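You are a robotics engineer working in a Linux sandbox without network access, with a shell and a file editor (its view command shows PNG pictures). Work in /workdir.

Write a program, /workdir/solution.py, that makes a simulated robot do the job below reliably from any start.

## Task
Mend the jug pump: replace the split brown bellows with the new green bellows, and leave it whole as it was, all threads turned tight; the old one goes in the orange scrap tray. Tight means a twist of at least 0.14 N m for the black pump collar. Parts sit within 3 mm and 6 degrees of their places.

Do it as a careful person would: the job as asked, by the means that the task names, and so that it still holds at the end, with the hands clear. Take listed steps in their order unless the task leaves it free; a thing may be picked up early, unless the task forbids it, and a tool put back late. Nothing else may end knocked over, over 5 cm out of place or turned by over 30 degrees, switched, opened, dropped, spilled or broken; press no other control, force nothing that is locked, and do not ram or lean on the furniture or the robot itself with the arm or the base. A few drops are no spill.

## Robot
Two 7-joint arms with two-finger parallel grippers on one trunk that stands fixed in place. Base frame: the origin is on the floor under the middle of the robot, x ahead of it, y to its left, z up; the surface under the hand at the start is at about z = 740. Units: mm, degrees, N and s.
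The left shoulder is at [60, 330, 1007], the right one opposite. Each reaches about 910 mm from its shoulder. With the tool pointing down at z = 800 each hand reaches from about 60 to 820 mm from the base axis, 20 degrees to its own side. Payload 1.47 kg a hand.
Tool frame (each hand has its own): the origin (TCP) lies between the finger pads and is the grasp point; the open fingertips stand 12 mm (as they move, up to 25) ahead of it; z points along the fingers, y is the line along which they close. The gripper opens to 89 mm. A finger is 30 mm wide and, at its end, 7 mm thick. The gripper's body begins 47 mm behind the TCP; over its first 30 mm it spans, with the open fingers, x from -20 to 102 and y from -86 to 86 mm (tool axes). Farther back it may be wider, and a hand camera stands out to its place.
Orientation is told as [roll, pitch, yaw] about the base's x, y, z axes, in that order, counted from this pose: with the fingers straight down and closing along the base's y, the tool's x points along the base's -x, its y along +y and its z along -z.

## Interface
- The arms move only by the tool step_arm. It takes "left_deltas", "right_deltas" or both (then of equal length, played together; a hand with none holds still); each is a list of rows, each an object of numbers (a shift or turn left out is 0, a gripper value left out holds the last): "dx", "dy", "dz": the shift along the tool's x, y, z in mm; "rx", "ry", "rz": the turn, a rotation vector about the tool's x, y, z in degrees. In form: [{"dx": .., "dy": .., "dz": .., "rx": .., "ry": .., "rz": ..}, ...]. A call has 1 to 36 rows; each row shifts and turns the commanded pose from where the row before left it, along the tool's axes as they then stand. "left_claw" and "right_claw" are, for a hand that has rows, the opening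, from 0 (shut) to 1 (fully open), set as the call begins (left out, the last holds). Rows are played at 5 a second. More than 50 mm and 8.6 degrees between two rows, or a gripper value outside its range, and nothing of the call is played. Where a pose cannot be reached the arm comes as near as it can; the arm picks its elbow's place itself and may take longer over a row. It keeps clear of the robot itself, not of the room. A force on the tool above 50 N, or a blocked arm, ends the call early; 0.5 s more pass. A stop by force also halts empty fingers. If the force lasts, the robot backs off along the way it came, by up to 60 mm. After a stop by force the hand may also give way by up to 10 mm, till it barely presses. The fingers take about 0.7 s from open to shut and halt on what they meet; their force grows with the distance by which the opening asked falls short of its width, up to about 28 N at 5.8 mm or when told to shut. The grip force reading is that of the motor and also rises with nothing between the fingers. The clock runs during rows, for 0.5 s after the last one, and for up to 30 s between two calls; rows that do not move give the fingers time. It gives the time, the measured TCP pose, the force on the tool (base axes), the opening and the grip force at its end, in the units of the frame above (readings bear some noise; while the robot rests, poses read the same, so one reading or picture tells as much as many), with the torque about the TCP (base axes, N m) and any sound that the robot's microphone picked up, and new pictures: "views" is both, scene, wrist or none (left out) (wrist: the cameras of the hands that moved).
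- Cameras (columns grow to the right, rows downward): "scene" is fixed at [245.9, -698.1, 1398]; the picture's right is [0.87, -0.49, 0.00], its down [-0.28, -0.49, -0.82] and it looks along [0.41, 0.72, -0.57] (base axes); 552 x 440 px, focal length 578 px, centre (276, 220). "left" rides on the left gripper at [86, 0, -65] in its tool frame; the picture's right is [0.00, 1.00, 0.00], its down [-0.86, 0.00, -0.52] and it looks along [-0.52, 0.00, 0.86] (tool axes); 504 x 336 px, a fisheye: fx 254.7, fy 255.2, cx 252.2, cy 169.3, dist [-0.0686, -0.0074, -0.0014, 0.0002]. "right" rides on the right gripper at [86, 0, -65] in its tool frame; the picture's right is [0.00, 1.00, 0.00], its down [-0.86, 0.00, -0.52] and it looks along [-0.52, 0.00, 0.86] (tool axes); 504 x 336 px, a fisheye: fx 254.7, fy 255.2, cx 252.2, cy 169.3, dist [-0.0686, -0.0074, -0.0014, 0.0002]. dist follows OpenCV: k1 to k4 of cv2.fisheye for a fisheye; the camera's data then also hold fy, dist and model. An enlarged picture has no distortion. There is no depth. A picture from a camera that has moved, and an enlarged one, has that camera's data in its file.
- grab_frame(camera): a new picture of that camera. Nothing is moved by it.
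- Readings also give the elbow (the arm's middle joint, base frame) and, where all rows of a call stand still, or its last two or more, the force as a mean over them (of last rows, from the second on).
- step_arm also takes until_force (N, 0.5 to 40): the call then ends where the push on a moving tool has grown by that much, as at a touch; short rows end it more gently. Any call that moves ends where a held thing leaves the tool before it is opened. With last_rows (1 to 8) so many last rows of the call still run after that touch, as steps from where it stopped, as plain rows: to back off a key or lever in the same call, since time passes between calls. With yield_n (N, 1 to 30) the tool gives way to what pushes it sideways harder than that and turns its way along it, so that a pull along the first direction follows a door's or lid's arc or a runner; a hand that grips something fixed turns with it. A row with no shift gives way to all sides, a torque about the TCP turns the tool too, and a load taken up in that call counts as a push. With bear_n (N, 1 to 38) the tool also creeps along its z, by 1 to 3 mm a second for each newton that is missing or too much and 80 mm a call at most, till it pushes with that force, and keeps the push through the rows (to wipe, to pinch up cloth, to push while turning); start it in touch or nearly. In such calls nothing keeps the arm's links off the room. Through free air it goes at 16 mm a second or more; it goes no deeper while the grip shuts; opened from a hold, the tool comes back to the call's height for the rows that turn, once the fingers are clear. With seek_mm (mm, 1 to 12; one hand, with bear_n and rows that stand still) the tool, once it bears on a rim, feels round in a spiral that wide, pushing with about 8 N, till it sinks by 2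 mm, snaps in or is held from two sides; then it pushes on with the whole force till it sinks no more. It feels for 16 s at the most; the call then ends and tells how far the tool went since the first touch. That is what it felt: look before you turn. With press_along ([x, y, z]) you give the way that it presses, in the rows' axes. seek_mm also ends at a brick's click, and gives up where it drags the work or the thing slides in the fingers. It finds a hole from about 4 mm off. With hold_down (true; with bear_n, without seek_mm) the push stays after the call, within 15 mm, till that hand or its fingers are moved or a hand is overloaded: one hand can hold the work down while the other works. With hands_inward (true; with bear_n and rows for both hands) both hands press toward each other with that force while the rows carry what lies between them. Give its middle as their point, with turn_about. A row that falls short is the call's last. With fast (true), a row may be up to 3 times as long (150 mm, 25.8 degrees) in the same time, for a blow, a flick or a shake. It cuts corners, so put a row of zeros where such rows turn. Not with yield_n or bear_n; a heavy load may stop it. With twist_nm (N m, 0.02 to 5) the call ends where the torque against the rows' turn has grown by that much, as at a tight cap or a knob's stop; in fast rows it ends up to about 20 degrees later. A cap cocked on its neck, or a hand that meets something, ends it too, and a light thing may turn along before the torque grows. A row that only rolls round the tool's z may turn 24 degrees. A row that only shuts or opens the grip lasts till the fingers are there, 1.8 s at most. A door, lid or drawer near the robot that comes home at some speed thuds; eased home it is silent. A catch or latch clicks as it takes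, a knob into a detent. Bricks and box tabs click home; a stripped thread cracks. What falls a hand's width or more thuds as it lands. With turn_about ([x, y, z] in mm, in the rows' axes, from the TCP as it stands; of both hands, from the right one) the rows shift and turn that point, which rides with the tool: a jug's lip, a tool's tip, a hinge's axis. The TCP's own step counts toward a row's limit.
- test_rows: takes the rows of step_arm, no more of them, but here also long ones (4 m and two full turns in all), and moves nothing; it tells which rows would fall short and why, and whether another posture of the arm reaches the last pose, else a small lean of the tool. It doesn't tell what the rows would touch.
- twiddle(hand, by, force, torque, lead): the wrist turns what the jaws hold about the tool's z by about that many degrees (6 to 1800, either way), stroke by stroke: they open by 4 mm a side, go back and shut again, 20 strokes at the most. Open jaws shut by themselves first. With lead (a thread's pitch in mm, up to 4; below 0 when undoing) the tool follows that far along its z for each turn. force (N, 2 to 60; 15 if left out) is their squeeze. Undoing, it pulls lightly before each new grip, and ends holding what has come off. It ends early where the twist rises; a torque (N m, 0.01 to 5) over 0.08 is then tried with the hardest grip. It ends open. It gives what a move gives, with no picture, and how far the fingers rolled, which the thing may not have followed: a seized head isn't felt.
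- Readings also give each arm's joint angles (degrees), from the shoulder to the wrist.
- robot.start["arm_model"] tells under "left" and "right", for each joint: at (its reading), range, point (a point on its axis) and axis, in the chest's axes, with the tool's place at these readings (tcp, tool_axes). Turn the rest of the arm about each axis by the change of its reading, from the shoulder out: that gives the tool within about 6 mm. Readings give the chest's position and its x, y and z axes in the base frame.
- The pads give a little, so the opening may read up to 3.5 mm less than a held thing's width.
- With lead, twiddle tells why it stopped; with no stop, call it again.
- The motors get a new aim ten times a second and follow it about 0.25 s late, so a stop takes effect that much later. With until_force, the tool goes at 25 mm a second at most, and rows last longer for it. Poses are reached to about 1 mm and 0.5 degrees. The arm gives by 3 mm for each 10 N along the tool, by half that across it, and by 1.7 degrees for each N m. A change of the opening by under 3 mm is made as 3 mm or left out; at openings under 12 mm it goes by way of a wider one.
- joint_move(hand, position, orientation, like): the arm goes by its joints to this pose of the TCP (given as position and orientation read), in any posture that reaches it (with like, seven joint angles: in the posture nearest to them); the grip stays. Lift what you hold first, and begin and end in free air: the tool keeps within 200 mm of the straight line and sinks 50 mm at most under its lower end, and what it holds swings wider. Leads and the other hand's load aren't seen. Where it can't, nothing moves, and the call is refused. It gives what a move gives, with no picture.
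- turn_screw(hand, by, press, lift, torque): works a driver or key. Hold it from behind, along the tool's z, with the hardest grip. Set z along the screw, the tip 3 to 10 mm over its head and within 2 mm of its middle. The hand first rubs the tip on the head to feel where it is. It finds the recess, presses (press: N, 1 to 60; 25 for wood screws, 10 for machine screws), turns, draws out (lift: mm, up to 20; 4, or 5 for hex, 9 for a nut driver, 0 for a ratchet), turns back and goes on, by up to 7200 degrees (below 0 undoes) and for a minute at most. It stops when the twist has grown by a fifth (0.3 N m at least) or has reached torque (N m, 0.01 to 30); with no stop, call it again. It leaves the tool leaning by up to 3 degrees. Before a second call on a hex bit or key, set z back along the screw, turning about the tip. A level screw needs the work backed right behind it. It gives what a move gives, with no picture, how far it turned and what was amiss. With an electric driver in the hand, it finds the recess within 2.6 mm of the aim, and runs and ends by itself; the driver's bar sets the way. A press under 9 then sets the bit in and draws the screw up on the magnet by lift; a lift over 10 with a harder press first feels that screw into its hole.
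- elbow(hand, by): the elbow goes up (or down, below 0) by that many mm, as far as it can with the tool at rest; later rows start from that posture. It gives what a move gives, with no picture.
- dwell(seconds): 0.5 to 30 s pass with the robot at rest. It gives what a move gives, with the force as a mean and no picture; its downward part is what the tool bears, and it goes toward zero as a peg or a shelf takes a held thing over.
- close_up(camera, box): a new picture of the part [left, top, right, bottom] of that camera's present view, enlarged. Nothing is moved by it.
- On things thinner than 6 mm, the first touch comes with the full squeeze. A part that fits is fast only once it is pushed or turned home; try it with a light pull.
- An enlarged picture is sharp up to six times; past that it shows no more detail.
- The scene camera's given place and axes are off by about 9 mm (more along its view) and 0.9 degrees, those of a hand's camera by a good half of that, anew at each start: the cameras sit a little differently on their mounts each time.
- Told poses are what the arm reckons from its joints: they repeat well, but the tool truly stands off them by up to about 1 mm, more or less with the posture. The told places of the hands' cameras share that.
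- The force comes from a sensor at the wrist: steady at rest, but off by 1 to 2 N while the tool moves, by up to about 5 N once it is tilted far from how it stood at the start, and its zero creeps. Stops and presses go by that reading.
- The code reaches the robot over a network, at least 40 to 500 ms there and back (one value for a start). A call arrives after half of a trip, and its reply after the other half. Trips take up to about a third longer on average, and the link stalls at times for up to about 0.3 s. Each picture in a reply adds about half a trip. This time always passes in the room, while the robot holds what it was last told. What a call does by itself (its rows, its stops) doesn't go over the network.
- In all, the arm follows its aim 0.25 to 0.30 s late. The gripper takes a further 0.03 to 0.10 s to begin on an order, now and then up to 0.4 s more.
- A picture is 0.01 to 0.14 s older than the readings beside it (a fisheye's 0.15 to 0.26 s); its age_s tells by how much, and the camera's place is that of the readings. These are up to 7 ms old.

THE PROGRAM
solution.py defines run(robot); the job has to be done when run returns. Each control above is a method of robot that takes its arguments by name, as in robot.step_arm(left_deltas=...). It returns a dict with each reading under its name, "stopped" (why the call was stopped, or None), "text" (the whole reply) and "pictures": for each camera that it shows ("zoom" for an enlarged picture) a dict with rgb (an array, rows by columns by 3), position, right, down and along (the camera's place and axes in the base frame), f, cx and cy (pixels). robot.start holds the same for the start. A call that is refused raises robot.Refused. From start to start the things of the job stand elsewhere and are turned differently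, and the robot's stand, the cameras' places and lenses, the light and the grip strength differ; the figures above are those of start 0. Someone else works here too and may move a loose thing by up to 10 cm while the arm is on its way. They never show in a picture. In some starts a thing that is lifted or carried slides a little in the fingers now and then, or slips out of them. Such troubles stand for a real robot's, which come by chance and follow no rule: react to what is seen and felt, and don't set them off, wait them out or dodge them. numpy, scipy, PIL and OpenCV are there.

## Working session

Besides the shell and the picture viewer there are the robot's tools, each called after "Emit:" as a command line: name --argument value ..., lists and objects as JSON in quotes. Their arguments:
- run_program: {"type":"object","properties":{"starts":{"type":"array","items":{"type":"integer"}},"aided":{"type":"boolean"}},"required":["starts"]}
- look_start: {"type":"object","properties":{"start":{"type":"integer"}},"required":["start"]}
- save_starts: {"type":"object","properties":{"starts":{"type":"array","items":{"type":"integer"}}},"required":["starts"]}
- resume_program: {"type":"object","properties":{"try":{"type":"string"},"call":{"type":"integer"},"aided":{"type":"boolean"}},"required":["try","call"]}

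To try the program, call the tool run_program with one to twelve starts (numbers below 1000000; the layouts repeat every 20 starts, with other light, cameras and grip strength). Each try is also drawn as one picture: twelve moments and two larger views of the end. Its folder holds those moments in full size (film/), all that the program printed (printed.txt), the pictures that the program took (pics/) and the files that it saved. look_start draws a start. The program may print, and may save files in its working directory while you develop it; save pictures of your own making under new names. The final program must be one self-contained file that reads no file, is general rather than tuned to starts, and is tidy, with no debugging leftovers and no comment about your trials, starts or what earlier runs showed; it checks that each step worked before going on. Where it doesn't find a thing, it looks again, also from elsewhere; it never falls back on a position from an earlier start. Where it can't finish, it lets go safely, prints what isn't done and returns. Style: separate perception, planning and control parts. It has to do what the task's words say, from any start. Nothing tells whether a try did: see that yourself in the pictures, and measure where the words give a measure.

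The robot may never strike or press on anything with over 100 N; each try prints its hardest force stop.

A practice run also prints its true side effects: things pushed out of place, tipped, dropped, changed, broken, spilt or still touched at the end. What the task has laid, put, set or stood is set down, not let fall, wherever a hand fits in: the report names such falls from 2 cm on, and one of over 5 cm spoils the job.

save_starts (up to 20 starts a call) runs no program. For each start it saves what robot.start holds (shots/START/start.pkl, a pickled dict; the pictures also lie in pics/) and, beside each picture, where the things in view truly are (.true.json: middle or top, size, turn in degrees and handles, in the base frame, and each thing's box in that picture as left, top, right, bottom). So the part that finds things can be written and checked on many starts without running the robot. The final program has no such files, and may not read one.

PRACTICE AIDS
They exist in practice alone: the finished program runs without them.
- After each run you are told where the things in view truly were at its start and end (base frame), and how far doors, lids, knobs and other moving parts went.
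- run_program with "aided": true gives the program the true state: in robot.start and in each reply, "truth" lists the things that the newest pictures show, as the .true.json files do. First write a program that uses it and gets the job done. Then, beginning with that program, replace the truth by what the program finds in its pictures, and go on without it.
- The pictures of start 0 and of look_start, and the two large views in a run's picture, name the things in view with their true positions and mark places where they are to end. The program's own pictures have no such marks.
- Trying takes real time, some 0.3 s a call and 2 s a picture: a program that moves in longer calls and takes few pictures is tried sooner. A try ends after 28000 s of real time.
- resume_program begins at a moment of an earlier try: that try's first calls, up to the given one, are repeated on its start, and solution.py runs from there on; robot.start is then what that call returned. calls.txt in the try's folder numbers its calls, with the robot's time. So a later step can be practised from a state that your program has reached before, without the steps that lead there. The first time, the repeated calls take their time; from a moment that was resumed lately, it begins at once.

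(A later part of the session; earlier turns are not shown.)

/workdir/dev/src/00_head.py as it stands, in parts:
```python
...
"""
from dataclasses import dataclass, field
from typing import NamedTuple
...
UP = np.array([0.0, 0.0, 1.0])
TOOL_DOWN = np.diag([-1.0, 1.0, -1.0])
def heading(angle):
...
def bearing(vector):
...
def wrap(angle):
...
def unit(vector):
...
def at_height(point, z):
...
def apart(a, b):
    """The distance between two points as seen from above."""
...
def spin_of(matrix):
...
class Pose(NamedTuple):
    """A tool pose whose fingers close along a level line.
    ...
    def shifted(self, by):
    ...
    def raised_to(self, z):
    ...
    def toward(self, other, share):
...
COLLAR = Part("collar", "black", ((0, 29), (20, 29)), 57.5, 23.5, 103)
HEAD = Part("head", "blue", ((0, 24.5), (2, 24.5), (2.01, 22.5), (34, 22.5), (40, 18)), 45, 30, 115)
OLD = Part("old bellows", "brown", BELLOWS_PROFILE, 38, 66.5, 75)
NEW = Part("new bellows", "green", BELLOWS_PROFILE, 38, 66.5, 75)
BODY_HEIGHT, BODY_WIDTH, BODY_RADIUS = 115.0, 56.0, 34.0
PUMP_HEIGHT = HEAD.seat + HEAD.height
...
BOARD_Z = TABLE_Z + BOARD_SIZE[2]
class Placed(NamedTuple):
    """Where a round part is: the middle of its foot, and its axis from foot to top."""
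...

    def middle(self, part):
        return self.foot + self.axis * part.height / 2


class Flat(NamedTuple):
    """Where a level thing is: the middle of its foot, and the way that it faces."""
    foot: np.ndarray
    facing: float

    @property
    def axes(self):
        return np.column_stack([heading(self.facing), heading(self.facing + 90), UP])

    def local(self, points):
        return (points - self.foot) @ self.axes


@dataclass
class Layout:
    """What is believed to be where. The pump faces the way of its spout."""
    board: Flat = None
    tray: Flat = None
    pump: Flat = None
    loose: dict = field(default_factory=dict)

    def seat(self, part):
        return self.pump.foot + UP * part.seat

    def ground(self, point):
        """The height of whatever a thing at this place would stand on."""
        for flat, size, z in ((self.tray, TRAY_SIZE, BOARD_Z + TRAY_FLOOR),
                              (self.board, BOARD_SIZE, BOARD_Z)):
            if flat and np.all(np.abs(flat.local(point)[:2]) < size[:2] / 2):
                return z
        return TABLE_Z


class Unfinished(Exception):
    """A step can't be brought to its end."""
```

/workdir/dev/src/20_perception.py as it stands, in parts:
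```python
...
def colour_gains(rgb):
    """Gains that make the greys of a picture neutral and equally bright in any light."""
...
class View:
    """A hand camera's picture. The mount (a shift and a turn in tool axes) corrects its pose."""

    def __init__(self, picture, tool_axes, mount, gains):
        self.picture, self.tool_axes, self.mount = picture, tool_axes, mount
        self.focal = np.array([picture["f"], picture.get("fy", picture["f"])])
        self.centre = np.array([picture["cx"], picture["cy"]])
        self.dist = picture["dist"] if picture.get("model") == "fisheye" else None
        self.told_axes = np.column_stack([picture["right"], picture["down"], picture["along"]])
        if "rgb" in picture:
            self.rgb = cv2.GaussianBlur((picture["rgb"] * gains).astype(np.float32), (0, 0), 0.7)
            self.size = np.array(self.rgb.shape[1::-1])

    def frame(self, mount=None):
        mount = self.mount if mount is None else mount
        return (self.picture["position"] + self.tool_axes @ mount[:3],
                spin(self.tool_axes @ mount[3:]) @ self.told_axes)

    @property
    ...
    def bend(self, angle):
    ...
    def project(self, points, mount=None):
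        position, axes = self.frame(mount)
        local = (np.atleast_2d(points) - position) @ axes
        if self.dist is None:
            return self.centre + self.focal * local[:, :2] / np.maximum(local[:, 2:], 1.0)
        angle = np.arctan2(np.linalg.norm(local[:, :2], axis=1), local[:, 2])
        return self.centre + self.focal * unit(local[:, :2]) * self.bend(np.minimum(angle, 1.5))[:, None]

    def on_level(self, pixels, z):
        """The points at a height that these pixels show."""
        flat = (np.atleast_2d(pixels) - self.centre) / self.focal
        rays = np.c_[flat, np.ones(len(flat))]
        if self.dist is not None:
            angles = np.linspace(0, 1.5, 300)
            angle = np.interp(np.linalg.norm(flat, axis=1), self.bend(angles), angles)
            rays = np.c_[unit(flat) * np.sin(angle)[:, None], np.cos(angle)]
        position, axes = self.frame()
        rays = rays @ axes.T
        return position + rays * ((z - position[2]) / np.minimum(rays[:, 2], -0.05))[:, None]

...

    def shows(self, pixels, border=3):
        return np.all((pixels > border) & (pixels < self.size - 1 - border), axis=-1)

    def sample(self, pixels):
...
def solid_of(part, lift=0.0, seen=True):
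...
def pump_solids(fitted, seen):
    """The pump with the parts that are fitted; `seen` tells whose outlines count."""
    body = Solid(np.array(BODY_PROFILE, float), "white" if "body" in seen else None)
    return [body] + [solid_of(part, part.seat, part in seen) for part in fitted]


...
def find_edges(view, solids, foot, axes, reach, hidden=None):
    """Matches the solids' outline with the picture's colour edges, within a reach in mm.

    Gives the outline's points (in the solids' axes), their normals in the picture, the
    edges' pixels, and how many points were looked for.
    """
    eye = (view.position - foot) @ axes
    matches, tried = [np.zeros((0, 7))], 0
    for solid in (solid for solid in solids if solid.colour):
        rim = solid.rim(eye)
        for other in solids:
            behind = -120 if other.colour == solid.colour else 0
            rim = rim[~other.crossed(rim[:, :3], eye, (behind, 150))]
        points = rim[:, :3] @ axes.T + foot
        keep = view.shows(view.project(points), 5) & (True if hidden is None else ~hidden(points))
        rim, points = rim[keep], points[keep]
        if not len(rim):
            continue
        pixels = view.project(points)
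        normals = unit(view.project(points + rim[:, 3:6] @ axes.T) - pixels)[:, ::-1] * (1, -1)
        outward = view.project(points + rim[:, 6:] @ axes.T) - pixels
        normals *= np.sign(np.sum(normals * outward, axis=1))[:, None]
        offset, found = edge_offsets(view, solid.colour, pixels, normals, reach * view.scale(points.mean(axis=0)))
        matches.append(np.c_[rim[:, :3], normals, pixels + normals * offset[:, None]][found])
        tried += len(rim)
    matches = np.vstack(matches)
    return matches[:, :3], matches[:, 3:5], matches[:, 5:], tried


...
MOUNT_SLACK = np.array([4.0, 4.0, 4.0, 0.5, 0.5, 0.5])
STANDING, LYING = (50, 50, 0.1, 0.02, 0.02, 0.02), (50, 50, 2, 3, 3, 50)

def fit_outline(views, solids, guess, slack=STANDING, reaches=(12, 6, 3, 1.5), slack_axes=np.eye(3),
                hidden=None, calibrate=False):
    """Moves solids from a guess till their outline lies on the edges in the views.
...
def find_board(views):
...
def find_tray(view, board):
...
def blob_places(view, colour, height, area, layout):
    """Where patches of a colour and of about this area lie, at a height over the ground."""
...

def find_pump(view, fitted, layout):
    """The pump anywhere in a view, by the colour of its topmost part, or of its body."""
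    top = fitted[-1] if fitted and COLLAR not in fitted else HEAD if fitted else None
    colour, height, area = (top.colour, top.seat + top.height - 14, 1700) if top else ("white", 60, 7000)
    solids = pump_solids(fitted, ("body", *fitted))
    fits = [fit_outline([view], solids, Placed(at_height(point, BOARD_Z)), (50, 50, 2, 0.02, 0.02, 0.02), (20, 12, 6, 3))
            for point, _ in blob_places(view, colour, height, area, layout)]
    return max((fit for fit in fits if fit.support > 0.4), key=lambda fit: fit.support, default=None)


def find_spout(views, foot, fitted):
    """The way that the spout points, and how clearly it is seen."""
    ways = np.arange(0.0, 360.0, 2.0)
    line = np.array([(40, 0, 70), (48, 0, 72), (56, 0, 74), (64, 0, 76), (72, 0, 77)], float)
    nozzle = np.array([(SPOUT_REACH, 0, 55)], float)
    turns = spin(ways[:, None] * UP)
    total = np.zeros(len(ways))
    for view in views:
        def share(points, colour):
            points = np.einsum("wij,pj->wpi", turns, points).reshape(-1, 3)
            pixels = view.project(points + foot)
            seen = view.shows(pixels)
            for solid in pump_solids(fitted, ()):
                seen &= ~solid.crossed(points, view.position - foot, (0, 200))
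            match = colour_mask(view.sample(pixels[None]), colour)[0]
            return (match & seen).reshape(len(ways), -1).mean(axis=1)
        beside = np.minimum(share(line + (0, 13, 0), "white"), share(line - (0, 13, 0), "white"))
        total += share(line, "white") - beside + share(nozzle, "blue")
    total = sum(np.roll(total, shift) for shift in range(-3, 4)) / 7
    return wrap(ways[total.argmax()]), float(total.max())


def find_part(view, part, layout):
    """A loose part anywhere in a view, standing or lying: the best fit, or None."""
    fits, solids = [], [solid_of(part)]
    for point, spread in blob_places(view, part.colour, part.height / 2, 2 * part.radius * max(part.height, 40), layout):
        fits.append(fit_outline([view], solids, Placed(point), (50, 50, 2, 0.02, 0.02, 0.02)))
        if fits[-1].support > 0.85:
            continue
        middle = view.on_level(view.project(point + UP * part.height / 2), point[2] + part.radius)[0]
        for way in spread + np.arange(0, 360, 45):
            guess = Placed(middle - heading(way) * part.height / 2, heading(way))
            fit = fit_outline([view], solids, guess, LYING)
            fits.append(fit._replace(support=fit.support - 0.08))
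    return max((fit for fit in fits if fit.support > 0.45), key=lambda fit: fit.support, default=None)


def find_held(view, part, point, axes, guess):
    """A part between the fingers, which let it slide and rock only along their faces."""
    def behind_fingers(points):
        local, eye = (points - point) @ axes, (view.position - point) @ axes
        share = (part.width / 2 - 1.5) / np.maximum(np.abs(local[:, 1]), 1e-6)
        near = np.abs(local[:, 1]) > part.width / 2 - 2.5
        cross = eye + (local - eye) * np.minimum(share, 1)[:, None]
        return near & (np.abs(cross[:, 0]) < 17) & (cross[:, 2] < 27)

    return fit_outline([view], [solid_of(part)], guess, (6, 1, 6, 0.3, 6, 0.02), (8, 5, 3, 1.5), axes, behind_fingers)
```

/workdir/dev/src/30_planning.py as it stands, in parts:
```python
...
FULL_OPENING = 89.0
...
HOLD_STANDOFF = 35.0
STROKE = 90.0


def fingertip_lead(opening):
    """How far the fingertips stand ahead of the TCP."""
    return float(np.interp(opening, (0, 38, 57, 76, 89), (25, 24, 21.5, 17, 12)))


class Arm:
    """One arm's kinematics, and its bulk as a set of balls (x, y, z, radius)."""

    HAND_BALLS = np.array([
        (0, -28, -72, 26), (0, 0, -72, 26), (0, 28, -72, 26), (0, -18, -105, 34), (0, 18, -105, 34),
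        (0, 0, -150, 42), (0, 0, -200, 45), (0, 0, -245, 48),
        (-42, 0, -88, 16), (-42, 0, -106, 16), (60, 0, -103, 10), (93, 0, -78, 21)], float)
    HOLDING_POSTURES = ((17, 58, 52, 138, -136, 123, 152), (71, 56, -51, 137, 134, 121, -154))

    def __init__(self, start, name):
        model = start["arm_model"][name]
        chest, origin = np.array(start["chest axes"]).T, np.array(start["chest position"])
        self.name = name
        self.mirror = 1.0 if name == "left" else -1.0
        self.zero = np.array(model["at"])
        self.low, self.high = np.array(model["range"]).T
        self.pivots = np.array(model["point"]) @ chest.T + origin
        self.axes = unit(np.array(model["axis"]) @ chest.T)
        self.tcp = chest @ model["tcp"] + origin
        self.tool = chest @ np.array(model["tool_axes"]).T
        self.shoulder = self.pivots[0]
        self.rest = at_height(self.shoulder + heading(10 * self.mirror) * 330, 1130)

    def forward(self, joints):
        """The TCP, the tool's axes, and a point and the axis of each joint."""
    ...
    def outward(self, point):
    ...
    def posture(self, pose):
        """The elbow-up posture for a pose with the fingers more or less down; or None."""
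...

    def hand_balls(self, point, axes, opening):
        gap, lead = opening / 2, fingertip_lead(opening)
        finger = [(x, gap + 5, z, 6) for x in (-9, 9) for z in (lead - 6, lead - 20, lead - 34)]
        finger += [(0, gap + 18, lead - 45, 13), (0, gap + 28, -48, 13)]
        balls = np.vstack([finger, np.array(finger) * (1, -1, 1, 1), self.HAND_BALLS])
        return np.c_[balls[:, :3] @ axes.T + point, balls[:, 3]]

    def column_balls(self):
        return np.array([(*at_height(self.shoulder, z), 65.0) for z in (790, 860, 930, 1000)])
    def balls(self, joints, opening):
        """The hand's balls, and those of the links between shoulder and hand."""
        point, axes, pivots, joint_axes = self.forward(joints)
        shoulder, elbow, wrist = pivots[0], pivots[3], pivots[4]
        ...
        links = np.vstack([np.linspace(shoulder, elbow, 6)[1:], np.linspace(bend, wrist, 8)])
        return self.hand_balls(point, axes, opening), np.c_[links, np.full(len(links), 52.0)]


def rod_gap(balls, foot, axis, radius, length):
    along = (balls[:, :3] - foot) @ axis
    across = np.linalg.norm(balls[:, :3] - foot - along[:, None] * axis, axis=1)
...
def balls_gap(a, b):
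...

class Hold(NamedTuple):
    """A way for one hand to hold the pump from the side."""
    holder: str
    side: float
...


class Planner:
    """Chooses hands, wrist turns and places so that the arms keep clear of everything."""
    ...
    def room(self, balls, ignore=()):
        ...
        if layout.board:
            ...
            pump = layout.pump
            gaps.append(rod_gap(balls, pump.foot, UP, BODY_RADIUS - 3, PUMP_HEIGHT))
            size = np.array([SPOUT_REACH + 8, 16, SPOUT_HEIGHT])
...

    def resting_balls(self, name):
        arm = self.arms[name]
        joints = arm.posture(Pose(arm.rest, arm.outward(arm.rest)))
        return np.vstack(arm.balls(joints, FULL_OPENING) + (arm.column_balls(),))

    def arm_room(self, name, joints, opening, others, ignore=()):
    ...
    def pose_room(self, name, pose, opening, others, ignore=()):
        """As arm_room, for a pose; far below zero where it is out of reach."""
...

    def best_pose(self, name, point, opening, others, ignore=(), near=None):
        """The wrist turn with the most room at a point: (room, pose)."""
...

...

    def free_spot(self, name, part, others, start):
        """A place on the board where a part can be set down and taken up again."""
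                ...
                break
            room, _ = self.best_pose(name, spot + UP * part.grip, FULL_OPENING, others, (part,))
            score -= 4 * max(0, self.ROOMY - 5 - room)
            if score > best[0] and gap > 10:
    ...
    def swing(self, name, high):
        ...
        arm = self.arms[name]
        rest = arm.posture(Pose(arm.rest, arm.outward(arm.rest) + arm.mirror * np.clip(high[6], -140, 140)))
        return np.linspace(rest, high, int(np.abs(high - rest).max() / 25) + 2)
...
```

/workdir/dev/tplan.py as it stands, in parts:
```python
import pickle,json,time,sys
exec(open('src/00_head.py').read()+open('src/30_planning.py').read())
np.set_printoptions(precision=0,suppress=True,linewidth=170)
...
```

```bash
cd /workdir/dev && python3 - <<'E'
import re
p='src/00_head.py'; s=open(p).read()
s=s.replace('''    def middle(self, part):
        return self.foot + self.axis * part.height / 2
''','''    def middle(self, part):
        return self.foot + self.axis * part.height / 2

    def within(self, pose):
        """The same, in the axes of a tool at this pose."""
        return Placed((self.foot - pose.point) @ pose.axes, self.axis @ pose.axes)

    def carried(self, pose):
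        """From the axes of a tool at this pose back into the base's."""
        return Placed(pose.point + pose.axes @ self.foot, pose.axes @ self.axis)

    def balls(self, part):
        """The part's bulk as balls (x, y, z, radius)."""
        end = min(part.radius / 2, part.height / 2)
        return np.array([(*(self.foot + self.axis * along), part.radius + 1)
                         for along in np.linspace(end, part.height - end, 4)])
''')
s=s.replace('''    loose: dict = field(default_factory=dict)

    def seat(self, part):
        return self.pump.foot + UP * part.seat
''','''    fitted: dict = field(default_factory=dict)      # part: its foot's height over the pump's
    loose: dict = field(default_factory=dict)       # part: where it is placed

    def seat(self, part):
        return self.pump.foot + UP * self.fitted.get(part, part.seat)

    @property
    def pump_top(self):
        return BOARD_Z + max([BODY_HEIGHT] + [seat + part.height for part, seat in self.fitted.items()])

    def pump_balls(self):
        return np.array([(*at_height(self.pump.foot, z), BODY_RADIUS - 3)
                         for z in np.linspace(BOARD_Z + 15, self.pump_top - 15, 7)])
''')
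open(p,'w').write(s)

p='src/20_perception.py'; s=open(p).read()
s=s.replace('''    """A hand camera's picture. The mount (a shift and a turn in tool axes) corrects its pose."""

    def __init__(self, picture, tool_axes, mount, gains):
        self.picture, self.tool_axes, self.mount = picture, tool_axes, mount
''','''    """A hand camera's picture.

    The mount (a shift and a turn in tool axes) corrects the camera's told pose; the
    blockers are balls that stand for whatever may be in the way.
    """

    def __init__(self, picture, tool_axes, mount, gains, blockers):
        self.picture, self.tool_axes, self.mount, self.blockers = picture, tool_axes, mount, blockers
''')
s=s.replace('''        if "rgb" in picture:
            self.rgb = cv2.GaussianBlur((picture["rgb"] * gains).astype(np.float32), (0, 0), 0.7)
            self.size = np.array(self.rgb.shape[1::-1])
''','''        self.rgb = cv2.GaussianBlur((picture["rgb"] * gains).astype(np.float32), (0, 0), 0.7)
        self.size = np.array(self.rgb.shape[1::-1])

    def blocked_by(self, balls):
        view = copy.copy(self)
        view.blockers = np.vstack([self.blockers, balls])
        return view
''')
s=s.replace('''        self.dist = picture["dist"] if picture.get("model") == "fisheye" else None
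''','''        self.dist = picture["dist"]
''')
s=s.replace('''        self.focal = np.array([picture["f"], picture.get("fy", picture["f"])])
''','''        self.focal = np.array([picture["f"], picture["fy"]])
''')
s=s.replace('''        if self.dist is None:
            return self.centre + self.focal * local[:, :2] / np.maximum(local[:, 2:], 1.0)
''','')
s=s.replace('''        rays = np.c_[flat, np.ones(len(flat))]
        if self.dist is not None:
            angles = np.linspace(0, 1.5, 300)
            angle = np.interp(np.linalg.norm(flat, axis=1), self.bend(angles), angles)
            rays = np.c_[unit(flat) * np.sin(angle)[:, None], np.cos(angle)]
        position, axes = self.frame()
        rays = rays @ axes.T
''','''        angles = np.linspace(0, 1.5, 300)
        angle = np.interp(np.linalg.norm(flat, axis=1), self.bend(angles), angles)
        position, axes = self.frame()
        rays = np.c_[unit(flat) * np.sin(angle)[:, None], np.cos(angle)] @ axes.T
''')
s=s.replace('''    def shows(self, pixels, border=3):
        return np.all((pixels > border) & (pixels < self.size - 1 - border), axis=-1)
''','''    def shows(self, points):
        """Whether the points are in the picture, with no blocker before them."""
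        pixels, eye = self.project(points), self.position
        inside = np.all((pixels > 5) & (pixels < self.size - 6), axis=1)
        inside &= np.linalg.norm(pixels - self.centre, axis=1) < 0.96 * self.centre[0]
        lines, centres = np.atleast_2d(points) - eye, self.blockers[:, :3] - eye
        along = np.clip(unit(lines) @ centres.T, 0, np.linalg.norm(lines, axis=1)[:, None])
        gaps = np.linalg.norm(unit(lines)[:, None] * along[..., None] - centres, axis=2)
        return inside & np.all(gaps > self.blockers[:, 3], axis=1)
''')
s=s.replace("keep = view.shows(view.project(points), 5) & (True","keep = view.shows(points) & (True")
s=s.replace('''    return [body] + [solid_of(part, part.seat, part in seen) for part in fitted]''','''    return [body] + [solid_of(part, seat, part in seen) for part, seat in fitted.items()]''')
s=s.replace('''            pixels = view.project(points + foot)
            seen = view.shows(pixels)
''','''            pixels = view.project(points + foot)
            seen = view.shows(points + foot)
''')
a=s.index('def find_pump('); b=s.index('def find_spout(')
s=s[:a]+'''def fit_pump(views, foot, fitted, reaches=(12, 6, 3, 1.5), calibrate=False):
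    """Of the fitted parts, only those that the collar centres count toward the fit."""
    solids = pump_solids(fitted, ("body", COLLAR, HEAD) if COLLAR in fitted else ("body",))
    return fit_outline(views, solids, Placed(foot), reaches=reaches, calibrate=calibrate)


def find_pump(view, layout):
    """The pump's foot: near its last place, else anywhere in the view; or None."""
    if layout.pump:
        fit = fit_pump([view], layout.pump.foot, layout.fitted)
        if fit.support > 0.5:
            return fit.placed.foot
    top = max(layout.fitted, key=lambda part: part.seat + part.height, default=None)
    marks = [("white", 60, 7000)] + ([(top.colour, top.seat + top.height - 14, 1700)] if top else [])
    fits = [fit_pump([view], at_height(point, BOARD_Z), layout.fitted, (24, 12, 6, 3, 1.5))
            for mark in marks for point, _ in blob_places(view, *mark, layout)]
    best = max(fits, key=lambda fit: fit.support, default=None)
    return best.placed.foot if best and best.support > 0.4 else None


def find_fitted(view, part, layout):
    """A part that sits on the pump, or None if it isn't seen there."""
    solids = pump_solids({part: part.seat, **layout.fitted}, (part,))
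    fit = fit_outline([view], solids, Placed(layout.pump.foot), (3, 3, 0.1, 0.02, 0.02, 0.02), (6, 3, 1.5))
    if fit.support < 0.45 or apart(fit.placed.foot, layout.pump.foot) > 6:
        return None
    return Placed(at_height(fit.placed.foot, layout.seat(part)[2]))


'''+s[b:]
a=s.index('def find_part('); b=s.index('def find_held(')
s=s[:a]+'''def find_part(view, part, layout):
    """A loose part, standing or lying: near its last place, else anywhere in the view; or None."""
    solids, last = [solid_of(part)], layout.loose.get(part)
    view = view.blocked_by(layout.pump_balls())
    if last and last.tilt < 20:
        fit = fit_outline([view], solids, last)
        if fit.support > 0.7:
            return fit.placed
    fits = []
    for point, spread in blob_places(view, part.colour, part.height / 2, 2 * part.radius * max(part.height, 40), layout):
        fits.append(fit_outline([view], solids, Placed(point)))
        if fits[-1].support > 0.8:
            continue
        middle = view.on_level(view.project(point + UP * part.height / 2), point[2] + part.radius)[0]
        for way in spread + np.arange(0, 360, 45):
            guess = Placed(middle - heading(way) * part.height / 2, heading(way))
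            fit = fit_outline([view], solids, guess, LYING)
            fits.append(fit._replace(support=fit.support - 0.08))
    best = max(fits, key=lambda fit: fit.support, default=None)
    return best.placed if best and best.support > 0.45 else None


'''+s[b:]
a=s.index('def find_held(')
s=s[:a]+'''def find_held(view, part, pose, guess):
    """A part between the fingers, which let it slide and rock only along their faces; or None."""
    def behind_fingers(points):
        local, eye = (points - pose.point) @ pose.axes, (view.position - pose.point) @ pose.axes
        share = (part.width / 2 - 1.5) / np.maximum(np.abs(local[:, 1]), 1e-6)
        near = np.abs(local[:, 1]) > part.width / 2 - 2.5
        cross = eye + (local - eye) * np.minimum(share, 1)[:, None]
        return near & (np.abs(cross[:, 0]) < 17) & (cross[:, 2] < 27)

    view = copy.copy(view)
    view.blockers = view.blockers[:0]
    fit = fit_outline([view], [solid_of(part)], guess.carried(pose), (6, 1, 6, 0.3, 6, 0.02), (8, 5, 3, 1.5),
                      pose.axes, behind_fingers)
    return fit.placed.within(pose) if fit.support > 0.3 else None
'''
s=s.replace("STANDING, LYING = (50, 50, 0.1,","STANDING, LYING = (50, 50, 0.3,")
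open(p,'w').write(s)
s=open('src/00_head.py').read().replace("from dataclasses","import copy\nfrom dataclasses"); open('src/00_head.py','w').write(s)

p='src/30_planning.py'; s=open(p).read()
s=s.replace('''    def hand_balls(self, point, axes, opening):
        gap, lead = opening / 2, fingertip_lead(opening)
        finger = [(x, gap + 5, z, 6) for x in (-9, 9) for z in (lead - 6, lead - 20, lead - 34)]
        finger += [(0, gap + 18, lead - 45, 13), (0, gap + 28, -48, 13)]
        balls = np.vstack([finger, np.array(finger) * (1, -1, 1, 1), self.HAND_BALLS])
        return np.c_[balls[:, :3] @ axes.T + point, balls[:, 3]]

''','')
s=s.replace("return self.hand_balls(point, axes, opening), np.c_","return hand_balls(point, axes, opening), np.c_")
s=s.replace('''    HAND_BALLS = np.array([
        (0, -28, -72, 26), (0, 0, -72, 26), (0, 28, -72, 26), (0, -18, -105, 34), (0, 18, -105, 34),
        (0, 0, -150, 42), (0, 0, -200, 45), (0, 0, -245, 48),
        (-42, 0, -88, 16), (-42, 0, -106, 16), (60, 0, -103, 10), (93, 0, -78, 21)], float)
''','')
s=s.replace('''class Arm:
    """One arm's kinematics, and its bulk as a set of balls (x, y, z, radius)."""
''','''def finger_balls(point, axes, opening):
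    gap, lead = opening / 2, fingertip_lead(opening)
    finger = [(x, gap + 5, z, 6) for x in (-9, 0, 9) for z in (lead - 6, lead - 20, lead - 34)]
    finger += [(0, gap + 18, lead - 45, 13), (0, gap + 28, -48, 13)]
    balls = np.vstack([finger, np.array(finger) * (1, -1, 1, 1)])
    return np.c_[balls[:, :3] @ axes.T + point, balls[:, 3]]


def hand_balls(point, axes, opening):
    """A hand's bulk as balls (x, y, z, radius)."""
    return np.vstack([finger_balls(point, axes, opening), np.c_[HAND_BODY[:, :3] @ axes.T + point, HAND_BODY[:, 3]]])


class Arm:
    """One arm's kinematics and bulk."""
''')
s=s.replace('''STROKE = 90.0
''','''STROKE = 90.0
FINGER_PLAY = 24.0      # how much wider than a part the fingers open round it
HOVER = 25.0            # how far over a thing the fingers or their load wait
HAND_BODY = np.array([
    (0, -28, -72, 26), (0, 0, -72, 26), (0, 28, -72, 26), (0, -18, -105, 34), (0, 18, -105, 34),
    (0, 0, -150, 42), (0, 0, -200, 45), (0, 0, -245, 48),
    (-42, 0, -88, 16), (-42, 0, -106, 16), (60, 0, -103, 10), (93, 0, -78, 21)], float)
''')
s=s.replace('''        self.rest = at_height(self.shoulder + heading(10 * self.mirror) * 330, 1130)
''','''        self.rest = Pose(at_height(self.shoulder + heading(10 * self.mirror) * 330, 1130), 10 * self.mirror)
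''')
s=s.replace('''        joints = arm.posture(Pose(arm.rest, arm.outward(arm.rest)))
        return np.vstack(arm.balls(joints, FULL_OPENING) + (arm.column_balls(),))
''','''        return arm.bulk(arm.posture(arm.rest), FULL_OPENING)
''')
s=s.replace('''np.c_[links, np.full(len(links), 52.0)]
''','''np.c_[links, np.full(len(links), 52.0)]

    def bulk(self, joints, opening):
        return np.vstack([*self.balls(joints, opening), self.column_balls()])
''')
s=s.replace("rest = arm.posture(Pose(arm.rest, arm.outward(arm.rest) + arm.mirror * np.clip(high[6], -140, 140)))","rest = arm.posture(arm.rest._replace(side=arm.rest.side + arm.mirror * np.clip(high[6], -140, 140)))")
s=s.replace("gaps.append(rod_gap(balls, pump.foot, UP, BODY_RADIUS - 3, PUMP_HEIGHT))","gaps.append(rod_gap(balls, pump.foot, UP, BODY_RADIUS - 3, layout.pump_top - BOARD_Z))")
a=s.index('    def best_pose('); b=s.index('    def free_spot(')
s=s[:a]+'''    def best_pose(self, name, poses, opening, others, ignore=(), near=None):
        """Of some poses, the one with the most room for itself and the way down to it: (score, pose)."""
        arm, best = self.arms[name], (-np.inf, None)
        for pose in poses:
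            cost = abs(pose.side - arm.outward(pose.point)) / 60 + abs(pose.lean) / 5
            cost += 0 if near is None else abs(pose.side - near) / 40
            if min(self.room(hand_balls(pose.point, pose.axes, opening), ignore), self.ROOMY) - cost > best[0]:
                room = min(self.pose_room(name, pose.shifted(UP * lift), opening, others, ignore) for lift in (0, 100))
                best = max(best, (min(room, self.ROOMY) - cost, pose), key=lambda entry: entry[0])
        return best

    def sides(self, name, point):
        """The sides to which a hand can turn at a point."""
        return self.arms[name].outward(point) + np.array(sorted(range(-140, 141, 20), key=abs))

    def grasp(self, name, part, placed, others, ignore, near=None):
        """The best pose from which to take a part that stands: (score, pose)."""
        poses = [Pose(placed.foot + UP * part.grip, side) for side in self.sides(name, placed.foot)]
        return self.best_pose(name, poses, part.width + FINGER_PLAY, others, ignore, near)

    def release(self, name, part, held, foot, others, ignore, near=None):
        """The best pose that stands a held part upright with its foot at a point: (score, pose)."""
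        poses = [upright(held, foot, side) for side in self.sides(name, foot)]
        return self.best_pose(name, poses, part.width + FINGER_PLAY, others, ignore, near)

    def route(self, start, goal, bulk_at, others):
        """Up, across and down to a goal, as low as leaves room for the bulk at each pose."""
        if apart(start.point, goal.point) < 15 and abs(start.side - goal.side) + abs(start.lean - goal.lean) < 10:
            return [goal]
        for z in np.arange(max(start.point[2], goal.point[2]), 1150, 20):
            ends = start.raised_to(z), goal.raised_to(z)
            bulk = np.vstack([bulk_at(ends[0].toward(ends[1], share)) for share in np.linspace(0, 1, 30)])
            if min(self.room(bulk), balls_gap(bulk, others)) > HOVER - 12:
                return [*ends, goal]
        return [start.raised_to(1150), goal.raised_to(1150), goal]

'''+s[b:]
s=s.replace('''            room, _ = self.best_pose(name, spot + UP * part.grip, FULL_OPENING, others, (part,))
''','''            room, _ = self.grasp(name, part, Placed(spot), others, (part,))
''')
s=s.replace('''class Hold(NamedTuple):''','''def upright(held, foot, side):
    """The pose at which a held part stands upright with its foot at a point."""
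    pose = Pose(foot, side, float(np.degrees(np.arctan2(held.axis[0], -held.axis[2]))))
    return pose.shifted(-pose.axes @ held.foot)


class Hold(NamedTuple):''')
open(p,'w').write(s)
E
cat > src/40_control.py <<'E'

# ======================================================================================
# Control
# ======================================================================================

STILL = {"dx": 0.0}


class Setback(Exception):
    """Something went otherwise than planned, and the step has to be begun anew."""


def row_toward(point, axes, pose):
    values = np.r_[(pose.point - point) @ axes, spin_of(axes.T @ pose.axes)]
    return dict(zip(("dx", "dy", "dz", "rx", "ry", "rz"), map(float, values)))


class Hand:
    """Moves one hand, and keeps track of its aim, its load and its camera."""

    def __init__(self, robot, readings, name):
        self.robot, self.readings, self.name = robot, readings, name
        self.arm = Arm(robot.start, name)
        self.gains = colour_gains(robot.start["pictures"][name]["rgb"])
        self.mount = np.zeros(6)
        self.part = self.held = None        # the load, and where it sits in the tool's axes
        self.hold = None                    # how it holds the pump
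        self.aim = self.pose_near(self.arm.outward(self.point) + self.arm.mirror * self.joints[6])

    def reading(self, what):
        return np.array(self.readings[f"{self.name}_{what}"], float)

    point = property(lambda self: self.reading("position"))
    joints = property(lambda self: self.reading("joint angles"))
    width = property(lambda self: float(self.reading("grip_width")))
    lift = property(lambda self: float(self.reading("wrist_force")[2]))
    twist = property(lambda self: float(self.reading("torque")[2]))

    @property
    def axes(self):
        return Rotation.from_euler("xyz", self.reading("orientation"), degrees=True).as_matrix() @ TOOL_DOWN

    @property
    def pose(self):
        return self.pose_near(self.aim.side)

    def pose_near(self, side):
        x, y, z = self.axes.T
        return Pose(self.point, side + wrap(bearing(y) + 90 - side), float(np.degrees(np.arctan2(x[2], -z[2]))))

    def bulk_at(self, pose):
        balls = hand_balls(pose.point, pose.axes, self.width)
        return np.vstack([balls, self.held.carried(pose).balls(self.part)]) if self.part else balls

    def play(self, rows, **options):
        """Plays rows, and tells whether they were stopped early."""
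        self.readings.update(self.robot.step_arm(**{f"{self.name}_deltas": rows}, **options))
        return bool(self.readings["stopped"])

    def check_load(self):
        if self.part and self.width < self.part.width - 8:
            part, self.part = self.part, None
            raise Setback(f"the {part.name} slipped out of the fingers")

    def go(self, goal, step=40.0, turn=8.0, **guards):
        """Goes straight to a pose, and tells whether a guard ended the move before it."""
        start = self.aim
        line = np.r_[goal.point - start.point, goal.side - start.side, goal.lean - start.lean]
        count = int(np.ceil(max(np.linalg.norm(line[:3]) / step, np.abs(line[3:]).sum() / turn) - 0.01))
        way = [start.toward(goal, share) for share in np.linspace(0, 1, count + 1)]
        for first in range(0, count, 36):
            stretch = way[first:first + 37]
            stopped = self.play([row_toward(a.point, a.axes, b) for a, b in zip(stretch, stretch[1:])], **guards)
            self.aim = stretch[-1]
            if stopped:
                now = self.pose_near((stretch[0].side + stretch[-1].side) / 2)
                gone = np.r_[now.point - start.point, now.side - start.side, now.lean - start.lean]
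                self.aim = start.toward(goal, gone @ line / (line @ line))
            self.check_load()
            if stopped and guards:
                return True
            if stopped or np.linalg.norm(self.point - self.aim.point) > 15:
                self.aim = self.pose
                raise Setback(f"the {self.name} hand didn't get through")
        return False

    def trim(self, **options):
        """Takes up what the free hand stands off its aim, and lets it come to rest."""
        self.play([row_toward(self.point, self.axes, self.aim), STILL], **options)
        self.check_load()

    def open_to(self, width):
        self.play([STILL] * 2, **{f"{self.name}_claw": min(width / FULL_OPENING, 1.0)})

    def shut(self):
        self.play([STILL] * 3, **{f"{self.name}_claw": 0.0})

    def swing(self, postures, goal):
        """Goes by the joints, from posture to posture; the last one stands for the goal."""
        for count, joints in enumerate(postures, 1):
            point, axes = (goal.point, goal.axes) if count == len(postures) else self.arm.forward(joints)[:2]
            with warnings.catch_warnings():
                warnings.simplefilter("ignore")
                angles = Rotation.from_matrix(axes @ TOOL_DOWN).as_euler("xyz", degrees=True)
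            self.readings.update(self.robot.joint_move(
                hand=self.name, position=point.tolist(), orientation=angles.tolist(), like=joints.tolist()))
        self.aim = goal


class Cell:
    """The robot at its table: gets its hands about, looks, and keeps the layout up to date."""

    def __init__(self, robot):
        self.robot, self.readings = robot, dict(robot.start)
        self.hands = {name: Hand(robot, self.readings, name) for name in ("left", "right")}
        self.layout = Layout(fitted={part: part.seat for part in (OLD, HEAD, COLLAR)})
        self.planner = Planner({name: hand.arm for name, hand in self.hands.items()}, self.layout)

    def other(self, hand):
        return self.hands[self.planner.other(hand.name)]

    def free_hands(self):
        return [hand for hand in self.hands.values() if not hand.hold]

    def others(self, hand):
        """The bulk of the other arm, as it will stand while this hand works."""
        other = self.other(hand)
        return other.arm.bulk(other.joints, other.width) if other.hold else self.planner.resting_balls(other.name)

    # ---- getting about ----

    def travel(self, hand, goal):
        if not self.other(hand).hold:
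            self.rest(self.other(hand))
        self.follow(hand, goal)

    def follow(self, hand, goal):
        for pose in self.planner.route(hand.aim, goal, hand.bulk_at, self.others(hand)):
            hand.go(pose, step=30 if hand.part else 45)

    def rest(self, hand):
        if np.linalg.norm(hand.aim.point - hand.arm.rest.point) > 1:
            self.follow(hand, hand.arm.rest)

    # ---- looking ----

    def view(self, hand):
        other = self.other(hand)
        blockers = [finger_balls(hand.point, hand.axes, hand.width) + (0, 0, 0, 3),
                    *other.arm.balls(other.joints, other.width)]
        if hand.part:
            blockers.append(hand.held.carried(hand.pose).balls(hand.part))
        return View(self.readings["pictures"][hand.name], hand.axes, hand.mount, hand.gains, np.vstack(blockers))

    def look(self, hand):
        """Takes a picture, and takes note of the load and of the things that it shows."""
        hand.trim(views="wrist")
        view = self.view(hand)
        if hand.part:
            hand.held = find_held(view, hand.part, hand.pose, hand.held) or hand.held
        self.take_note(view)
        return view

    def take_note(self, view):
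        layout = self.layout
        layout.tray = find_tray(view, layout.board) or layout.tray
        foot = find_pump(view, layout)
        if foot is not None:
            layout.pump = Flat(foot, layout.pump.facing if layout.pump else 0.0)
        self.seen = {"pump"} if foot is not None else set()
        for part in layout.loose if layout.pump else ():
            placed = find_part(view, part, layout)
            if placed:
                layout.loose[part] = placed
                self.seen.add(part)

    def lookouts(self):
        """Goes from one high place over the table to the next, and gives the view from each."""
        for turn in (130, -60, 40):
            for hand in self.free_hands():
                middle = self.layout.board.foot if self.layout.board else np.array([450.0, 0, 0])
                point = at_height(middle + (-60, 100 * hand.arm.mirror, 0), 1060)
                self.travel(hand, Pose(point, hand.arm.outward(point) - hand.arm.mirror * turn))
                hand.trim(views="wrist")
                yield self.view(hand)

    def survey(self):
        views = [self.view(hand) for hand in self.hands.values()]
        for hand in self.hands.values():
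            hand.swing([hand.arm.posture(hand.arm.rest)], hand.arm.rest)
        layout, lookouts = self.layout, self.lookouts()
        while True:
            layout.board = layout.board or find_board(views)
            for view in views if layout.board else ():
                self.take_note(view)
                placed = layout.pump and NEW not in layout.loose and find_part(view, NEW, layout)
                if placed:
                    layout.loose[NEW] = placed
            if layout.pump and layout.tray and layout.loose:
                return
            views = views[-1:] + [next(lookouts, None)]
            if views[-1] is None:
                raise Unfinished("the pump, the tray or the new bellows isn't to be seen")

    def study_pump(self, hand):
        """Looks at the pump from all round, which also tells how the hand's camera is mounted."""
        layout = self.layout
        for _ in range(3):
            views = []
            for turn, height in ((-125, 130), (-40, 45), (45, 130), (130, 45)):
                point = at_height(layout.pump.foot, layout.pump_top + height)
                self.travel(hand, Pose(point, hand.arm.outward(point) + turn))
                views.append(self.look(hand))
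            fit = fit_pump(views, layout.pump.foot, layout.fitted, (16, 8, 4, 2, 1.5), calibrate=True)
            facing, clearness = find_spout(views, fit.placed.foot, layout.fitted)
            if fit.support > 0.6 and clearness > 1:
                hand.mount = fit.mount
                self.take_note(views[-1])
                layout.pump = Flat(fit.placed.foot, facing)
                return
        raise Unfinished("the pump can't be made out")


def run(robot):
    cell = Cell(robot)
    cell.survey()
    for hand in cell.hands.values():
        cell.study_pump(hand)
    hand = cell.hands["left"]
    for turn in (0, 90):
        placed = cell.layout.loose[NEW]
        cell.travel(hand, Pose(placed.middle(NEW) + UP * 85, hand.arm.outward(placed.foot) + turn - 130))
        cell.look(hand)
E
sed -i 's/^import copy/import copy\nimport warnings/' src/00_head.py
cat > hook.py <<'E'


# ---------------- DEV HOOK ----------------
import pickle as _pk, time as _time
np.set_printoptions(precision=1, suppress=True, linewidth=200)
_N = [0]; _T = {}; _CALLS=[0]
_KEY = {'black pump collar': COLLAR, 'blue pump head': HEAD, 'new green bellows': NEW, 'split brown bellows': OLD}
def _truth(readings):
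    T = {}
    for t in readings.get('truth') or []:
        if 'centre' in t: T[t['name']] = t
    return T
def _pump(T):
    b = T.get('white pump body')
    return None if b is None else np.array(b['centre'], float) - heading(b['yaw'] + 90) * 29
def _f(v): return '[' + ' '.join('%.1f' % x for x in np.ravel(v)) + ']'
_view = Cell.view
def view(self, hand):
    v = _view(self, hand); _N[0] += 1
    _T.clear(); _T.update(_truth(self.readings))
    _pk.dump(dict(picture=v.picture, axes=v.tool_axes, mount=v.mount, gains=hand.gains, blockers=v.blockers, truth=dict(_T), hand=hand.name,
                  pose=tuple(hand.pose), part=hand.part and hand.part.name, held=hand.part and tuple(hand.held), width=hand.width,
                  fitted={p.name: s for p, s in self.layout.fitted.items()}, pump=self.layout.pump and tuple(self.layout.pump),
                  board=self.layout.board and tuple(self.layout.board), tray=self.layout.tray and tuple(self.layout.tray),
                  loose={p.name: tuple(q) for p, q in self.layout.loose.items()}), open('v%03d.pkl' % _N[0], 'wb'))
    return v
Cell.view = view
_look = Cell.look
def look(self, hand, *a, **k):
    t0 = _time.process_time(); v = _look(self, hand, *a, **k); L = self.layout
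    o = ['  look', _N[0], 'c%d' % _CALLS[0], hand.name[0], _f(hand.point), '%.0f/%.0f' % (hand.pose.side, hand.pose.lean)]
    P = _pump(_T)
    if 'pump' in self.seen: o += ['pump', _f(L.pump.foot[:2] - (0 if P is None else P[:2]))]
    for name, part in _KEY.items():
        t = _T.get(name); c = np.array(t['centre']) if t else 0
        if part in self.seen and part in L.loose: o += [part.name[:3], _f(L.loose[part].middle(part) - c), '%.0f' % L.loose[part].tilt]
        if part is hand.part:
            w = hand.held.carried(hand.pose); o += ['HELD', part.name[:3], _f(hand.held.foot), 'tilt %.1f' % w.tilt]
            if t: o += ['err', _f((w.middle(part) - c) @ hand.axes), 'true tilt', t['tilt']]
    print(*o, '%.1fs' % (_time.process_time() - t0))
    return v
Cell.look = look
_study = Cell.study_pump
def study(self, hand):
    _study(self, hand); P = _pump(_T)
    print(' studied', hand.name, 'mount', np.round(hand.mount, 2).tolist(), 'pump', _f(self.layout.pump.foot), self.layout.pump.facing,
          '' if P is None else 'true %s %s' % (_f(P), _T['white pump body']['yaw'] + 90))
Cell.study_pump = study
_play = Hand.play
def play(self, rows, **k):
    r = _play(self, rows, **k); _CALLS[0] += 1
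    ex = [l for l in self.readings['text'].split('\n') if l and not l.startswith(('left_', 'right_', 'time', 'chest', 'stopped', 'picture'))]
    if r or any(w in self.readings['text'] for w in ('thud', 'crack', 'click', 'short', 'reach')):
        print('   c%d' % _CALLS[0], self.name[0], _f(self.point), 'F', _f(self.reading('wrist_force')), 'Tz', self.twist, 'w', self.width, (self.readings['stopped'] or '')[:110], '|', ' / '.join(ex)[:200])
    return r
Hand.play = play
_swing = Hand.swing
def swing(self, postures, goal):
    _swing(self, postures, goal); _CALLS[0] += len(postures)
Hand.swing = swing
E
cat > build.sh <<'E'
#!/bin/bash
cd /workdir/dev
cat src/*.py > /workdir/solution.py
[ "$1" = dev ] && cat hook.py >> /workdir/solution.py
python3 -m py_compile /workdir/solution.py && python3 -m pyflakes /workdir/solution.py 2>/dev/null; wc -l /workdir/solution.py
E
chmod +x build.sh; ./build.sh dev
```

```text
1189 /workdir/solution.py
```

Emit:
run_program --starts '[4,0,2]' --aided true

```text
start 4: the program ran to its end; ended at 83 s after 36 calls; force stops 0; side effects: none; picture: runs/012_start4/film.png
truly, at the start (base frame, mm): white pump body middle [497.0, 51.0, 805.0], turned -125.0 degrees; new green bellows middle [518.0, 280.0, 759.0], turned 3.0 degrees; blue pump head middle [473.0, 68.0, 883.0], turned -125.0 degrees; black pump collar middle [473.0, 68.0, 861.0], turned -125.0 degrees; orange scrap tray top [535.0, -130.0, 752.0], turned -86.0 degrees; orange scrap tray middle [535.0, -130.0, 763.0], turned -86.0 degrees; teal drying board middle [496.0, 18.0, 744.0], turned -86.0 degrees
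truly, at the end (base frame, mm): white pump body middle [497.0, 51.0, 805.0], turned -125.0 degrees; new green bellows middle [518.0, 280.0, 759.0], turned 3.0 degrees; blue pump head middle [473.0, 68.0, 883.0], turned -125.0 degrees; black pump collar middle [473.0, 68.0, 861.0], turned -125.0 degrees; orange scrap tray top [535.0, -130.0, 752.0], turned -86.0 degrees; teal drying board middle [496.0, 18.0, 744.0], turned -86.0 degrees; jug pump leaflet middle [773.0, 107.0, 873.0], turned -92.0 degrees; orange scrap tray middle [535.0, -130.0, 763.0], turned -86.0 degrees
  look 3 c5 l [473.6 59.8 1033.2] -158/0 pump [1.7 3.9] new [0.4 7.0 2.4] 88 0.7s
  look 4 c8 l [474.4 71.8 947.7] -72/0 pump [-2.4 3.2] new [-3.2 5.7 -0.0] 90 0.7s
  look 5 c11 l [471.4 70.3 1032.5] 12/0 pump [-3.0 -1.9] new [-3.6 -0.8 -0.6] 89 0.7s
  look 6 c14 l [470.6 66.3 947.7] 97/0 pump [1.4 -3.0] 0.1s
 studied left mount [3.12, 0.92, 1.35, 0.52, -0.17, 0.37] pump [472.9 68.3 749.7] -36.0 true [473.2 67.6 805.0] -35.0
  look 7 c19 r [473.0 67.6 1032.8] -81/0 pump [6.7 0.6] new [9.2 -0.5 -1.8] 89 0.7s
  look 8 c22 r [479.4 68.5 947.5] 3/-0 pump [0.9 6.6] new [2.2 6.7 -3.0] 89 0.7s
  look 9 c25 r [474.2 74.5 1033.4] 89/-0 pump [-6.5 0.3] 0.1s
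  look 10 c28 r [466.7 67.7 947.8] 174/-0 pump [-0.9 -6.4] new [0.8 -7.4 -2.0] 87 0.7s
 studied right mount [0.68, 5.78, -3.94, -0.12, -0.1, -0.18] pump [473.4 67.7 748.3] -34.0 true [473.2 67.6 805.0] -35.0
  look 11 c33 l [520.2 281.2 843.8] -132/-0 new [-0.3 0.1 2.1] 90 0.6s
  look 12 c36 l [517.8 279.8 846.0] -42/0 pump [-4.9 -4.0] new [-0.4 0.4 1.9] 90 0.7s

start 0: the program crashed; ended at 13 s after 3 calls; force stops 0; side effects: none; picture: runs/012_start0/film.png
truly, at the start (base frame, mm): white pump body middle [612.0, -67.0, 805.0], turned -97.0 degrees; new green bellows middle [556.0, 46.0, 780.0], turned -101.0 degrees; blue pump head middle [583.0, -64.0, 883.0], turned -97.0 degrees; black pump collar middle [583.0, -64.0, 861.0], turned -97.0 degrees; orange scrap tray top [616.0, -210.0, 752.0], turned -34.0 degrees; teal drying board middle [548.0, -137.0, 744.0], turned -89.0 degrees; orange scrap tray middle [616.0, -210.0, 763.0], turned -34.0 degrees
truly, at the end (base frame, mm): white pump body middle [612.0, -67.0, 805.0], turned -97.0 degrees; new green bellows middle [556.0, 46.0, 780.0], turned -101.0 degrees; blue pump head middle [583.0, -64.0, 883.0], turned -97.0 degrees; black pump collar middle [583.0, -64.0, 861.0], turned -97.0 degrees; orange scrap tray top [616.0, -210.0, 752.0], turned -34.0 degrees; teal drying board middle [548.0, -137.0, 744.0], turned -89.0 degrees; orange scrap tray middle [616.0, -210.0, 763.0], turned -34.0 degrees; jug pump leaflet middle [862.0, -163.0, 873.0], turned -82.0 degrees
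   c3 l [560.1 -19.0 1128.5] F [-0.4 0.2 0.1] Tz 0.0 w 88.7  | left hand out of reach, approached as far as the arm can: row 20 (row 20: the arm is stretched; short by 12.0 mm and 4.0 degrees) / left joints allow a turn about the tool's z of: [70.0, -290.0]
Traceback (most recent call last):
  File "solution.py", line 1124, in run
    cell.study_pump(hand)
    ~~~~~~~~~~~~~~~^^^^^^
  File "solution.py", line 1174, in study
    _study(self, hand); P = _pump(_T)
    ~~~~~~^^^^^^^^^^^^
  File "solution.py", line 1108, in study_pump
    self.travel(hand, Pose(point, hand.arm.outward(point) + turn))
    ~~~~~~~~~~~^^^^^^^^^^^^^^^^^^^^^^^^^^^^^^^^^^^^^^^^^^^^^^^^^^^
  File "solution.py", line 1031, in travel
    self.follow(hand, goal)
    ~~~~~~~~~~~^^^^^^^^^^^^
  File "solution.py", line 1035, in follow
    hand.go(pose, step=30 if hand.part else 45)
    ~~~~~~~^^^^^^^^^^^^^^^^^^^^^^^^^^^^^^^^^^^^
  File "solution.py", line 980, in go
    raise Setback(f"the {self.name} hand didn't get through")
<run_path>.Setback: the left hand didn't get through

start 2: the program ran to its end; ended at 82 s after 35 calls; force stops 0; side effects: none; picture: runs/012_start2/film.png
truly, at the start (base frame, mm): white pump body middle [438.0, -17.0, 805.0], turned -88.0 degrees; new green bellows middle [475.0, 137.0, 780.0], turned -8.0 degrees; blue pump head middle [409.0, -18.0, 883.0], turned -88.0 degrees; black pump collar middle [409.0, -18.0, 861.0], turned -88.0 degrees; orange scrap tray top [420.0, -214.0, 752.0], turned -93.0 degrees; orange scrap tray middle [420.0, -214.0, 763.0], turned -93.0 degrees; teal drying board middle [399.0, -63.0, 744.0], turned -93.0 degrees; jug pump leaflet middle [713.0, -55.0, 873.0], turned -81.0 degrees
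truly, at the end (base frame, mm): white pump body middle [438.0, -17.0, 805.0], turned -88.0 degrees; new green bellows middle [475.0, 137.0, 780.0], turned -8.0 degrees; blue pump head middle [409.0, -18.0, 883.0], turned -88.0 degrees; black pump collar middle [409.0, -18.0, 861.0], turned -88.0 degrees; orange scrap tray top [420.0, -214.0, 752.0], turned -93.0 degrees; teal drying board middle [399.0, -63.0, 744.0], turned -93.0 degrees; jug pump leaflet middle [713.0, -55.0, 873.0], turned -81.0 degrees; orange scrap tray middle [420.0, -214.0, 763.0], turned -93.0 degrees
  look 3 c5 l [398.6 -21.1 1032.1] -171/0 pump [-4.1 2.1] new [-3.7 0.4 -0.4] 0 0.2s
  look 4 c8 l [404.0 -15.7 947.5] -85/0 pump [-1.5 -2.1] new [-0.8 -6.2 -0.7] 0 0.2s
  look 5 c11 l [408.1 -19.8 1032.9] -0/0 pump [2.5 -0.9] new [4.2 -3.0 -0.8] 0 0.2s
  look 6 c14 l [411.4 -18.9 947.9] 86/0 pump [1.2 3.7] 0.1s
 studied left mount [-0.08, -0.2, -1.73, 0.29, -0.5, 0.01] pump [408.7 -17.1 745.8] 2.0 true [409.0 -18.0 805.0] 2.0
  look 7 c19 r [408.4 -16.8 1032.3] -83/-0 pump [3.1 -7.6] new [3.4 -7.5 -0.9] 0 0.1s
  look 8 c22 r [412.5 -25.9 948.5] 1/0 pump [5.8 5.0] new [6.7 8.2 -1.0] 0 0.2s
  look 9 c25 r [415.0 -12.7 1032.7] 87/0 pump [-5.1 9.2] 0.1s
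  look 10 c28 r [404.2 -9.4 947.4] 173/0 pump [-9.4 -2.4] new [-9.5 -0.8 -1.1] 0 0.2s
 studied right mount [-5.91, 3.12, 0.65, -0.06, -0.54, -0.53] pump [407.4 -17.3 747.4] 4.0 true [409.0 -18.0 805.0] 2.0
  look 11 c33 l [473.3 139.6 863.9] -155/0 pump [-2.1 1.2] new [0.3 1.0 -1.6] 0 0.2s
  look 12 c35 l [474.6 137.5 863.3] -65/0 pump [-1.5 0.1] new [0.2 1.0 -1.7] 0 0.2s
```

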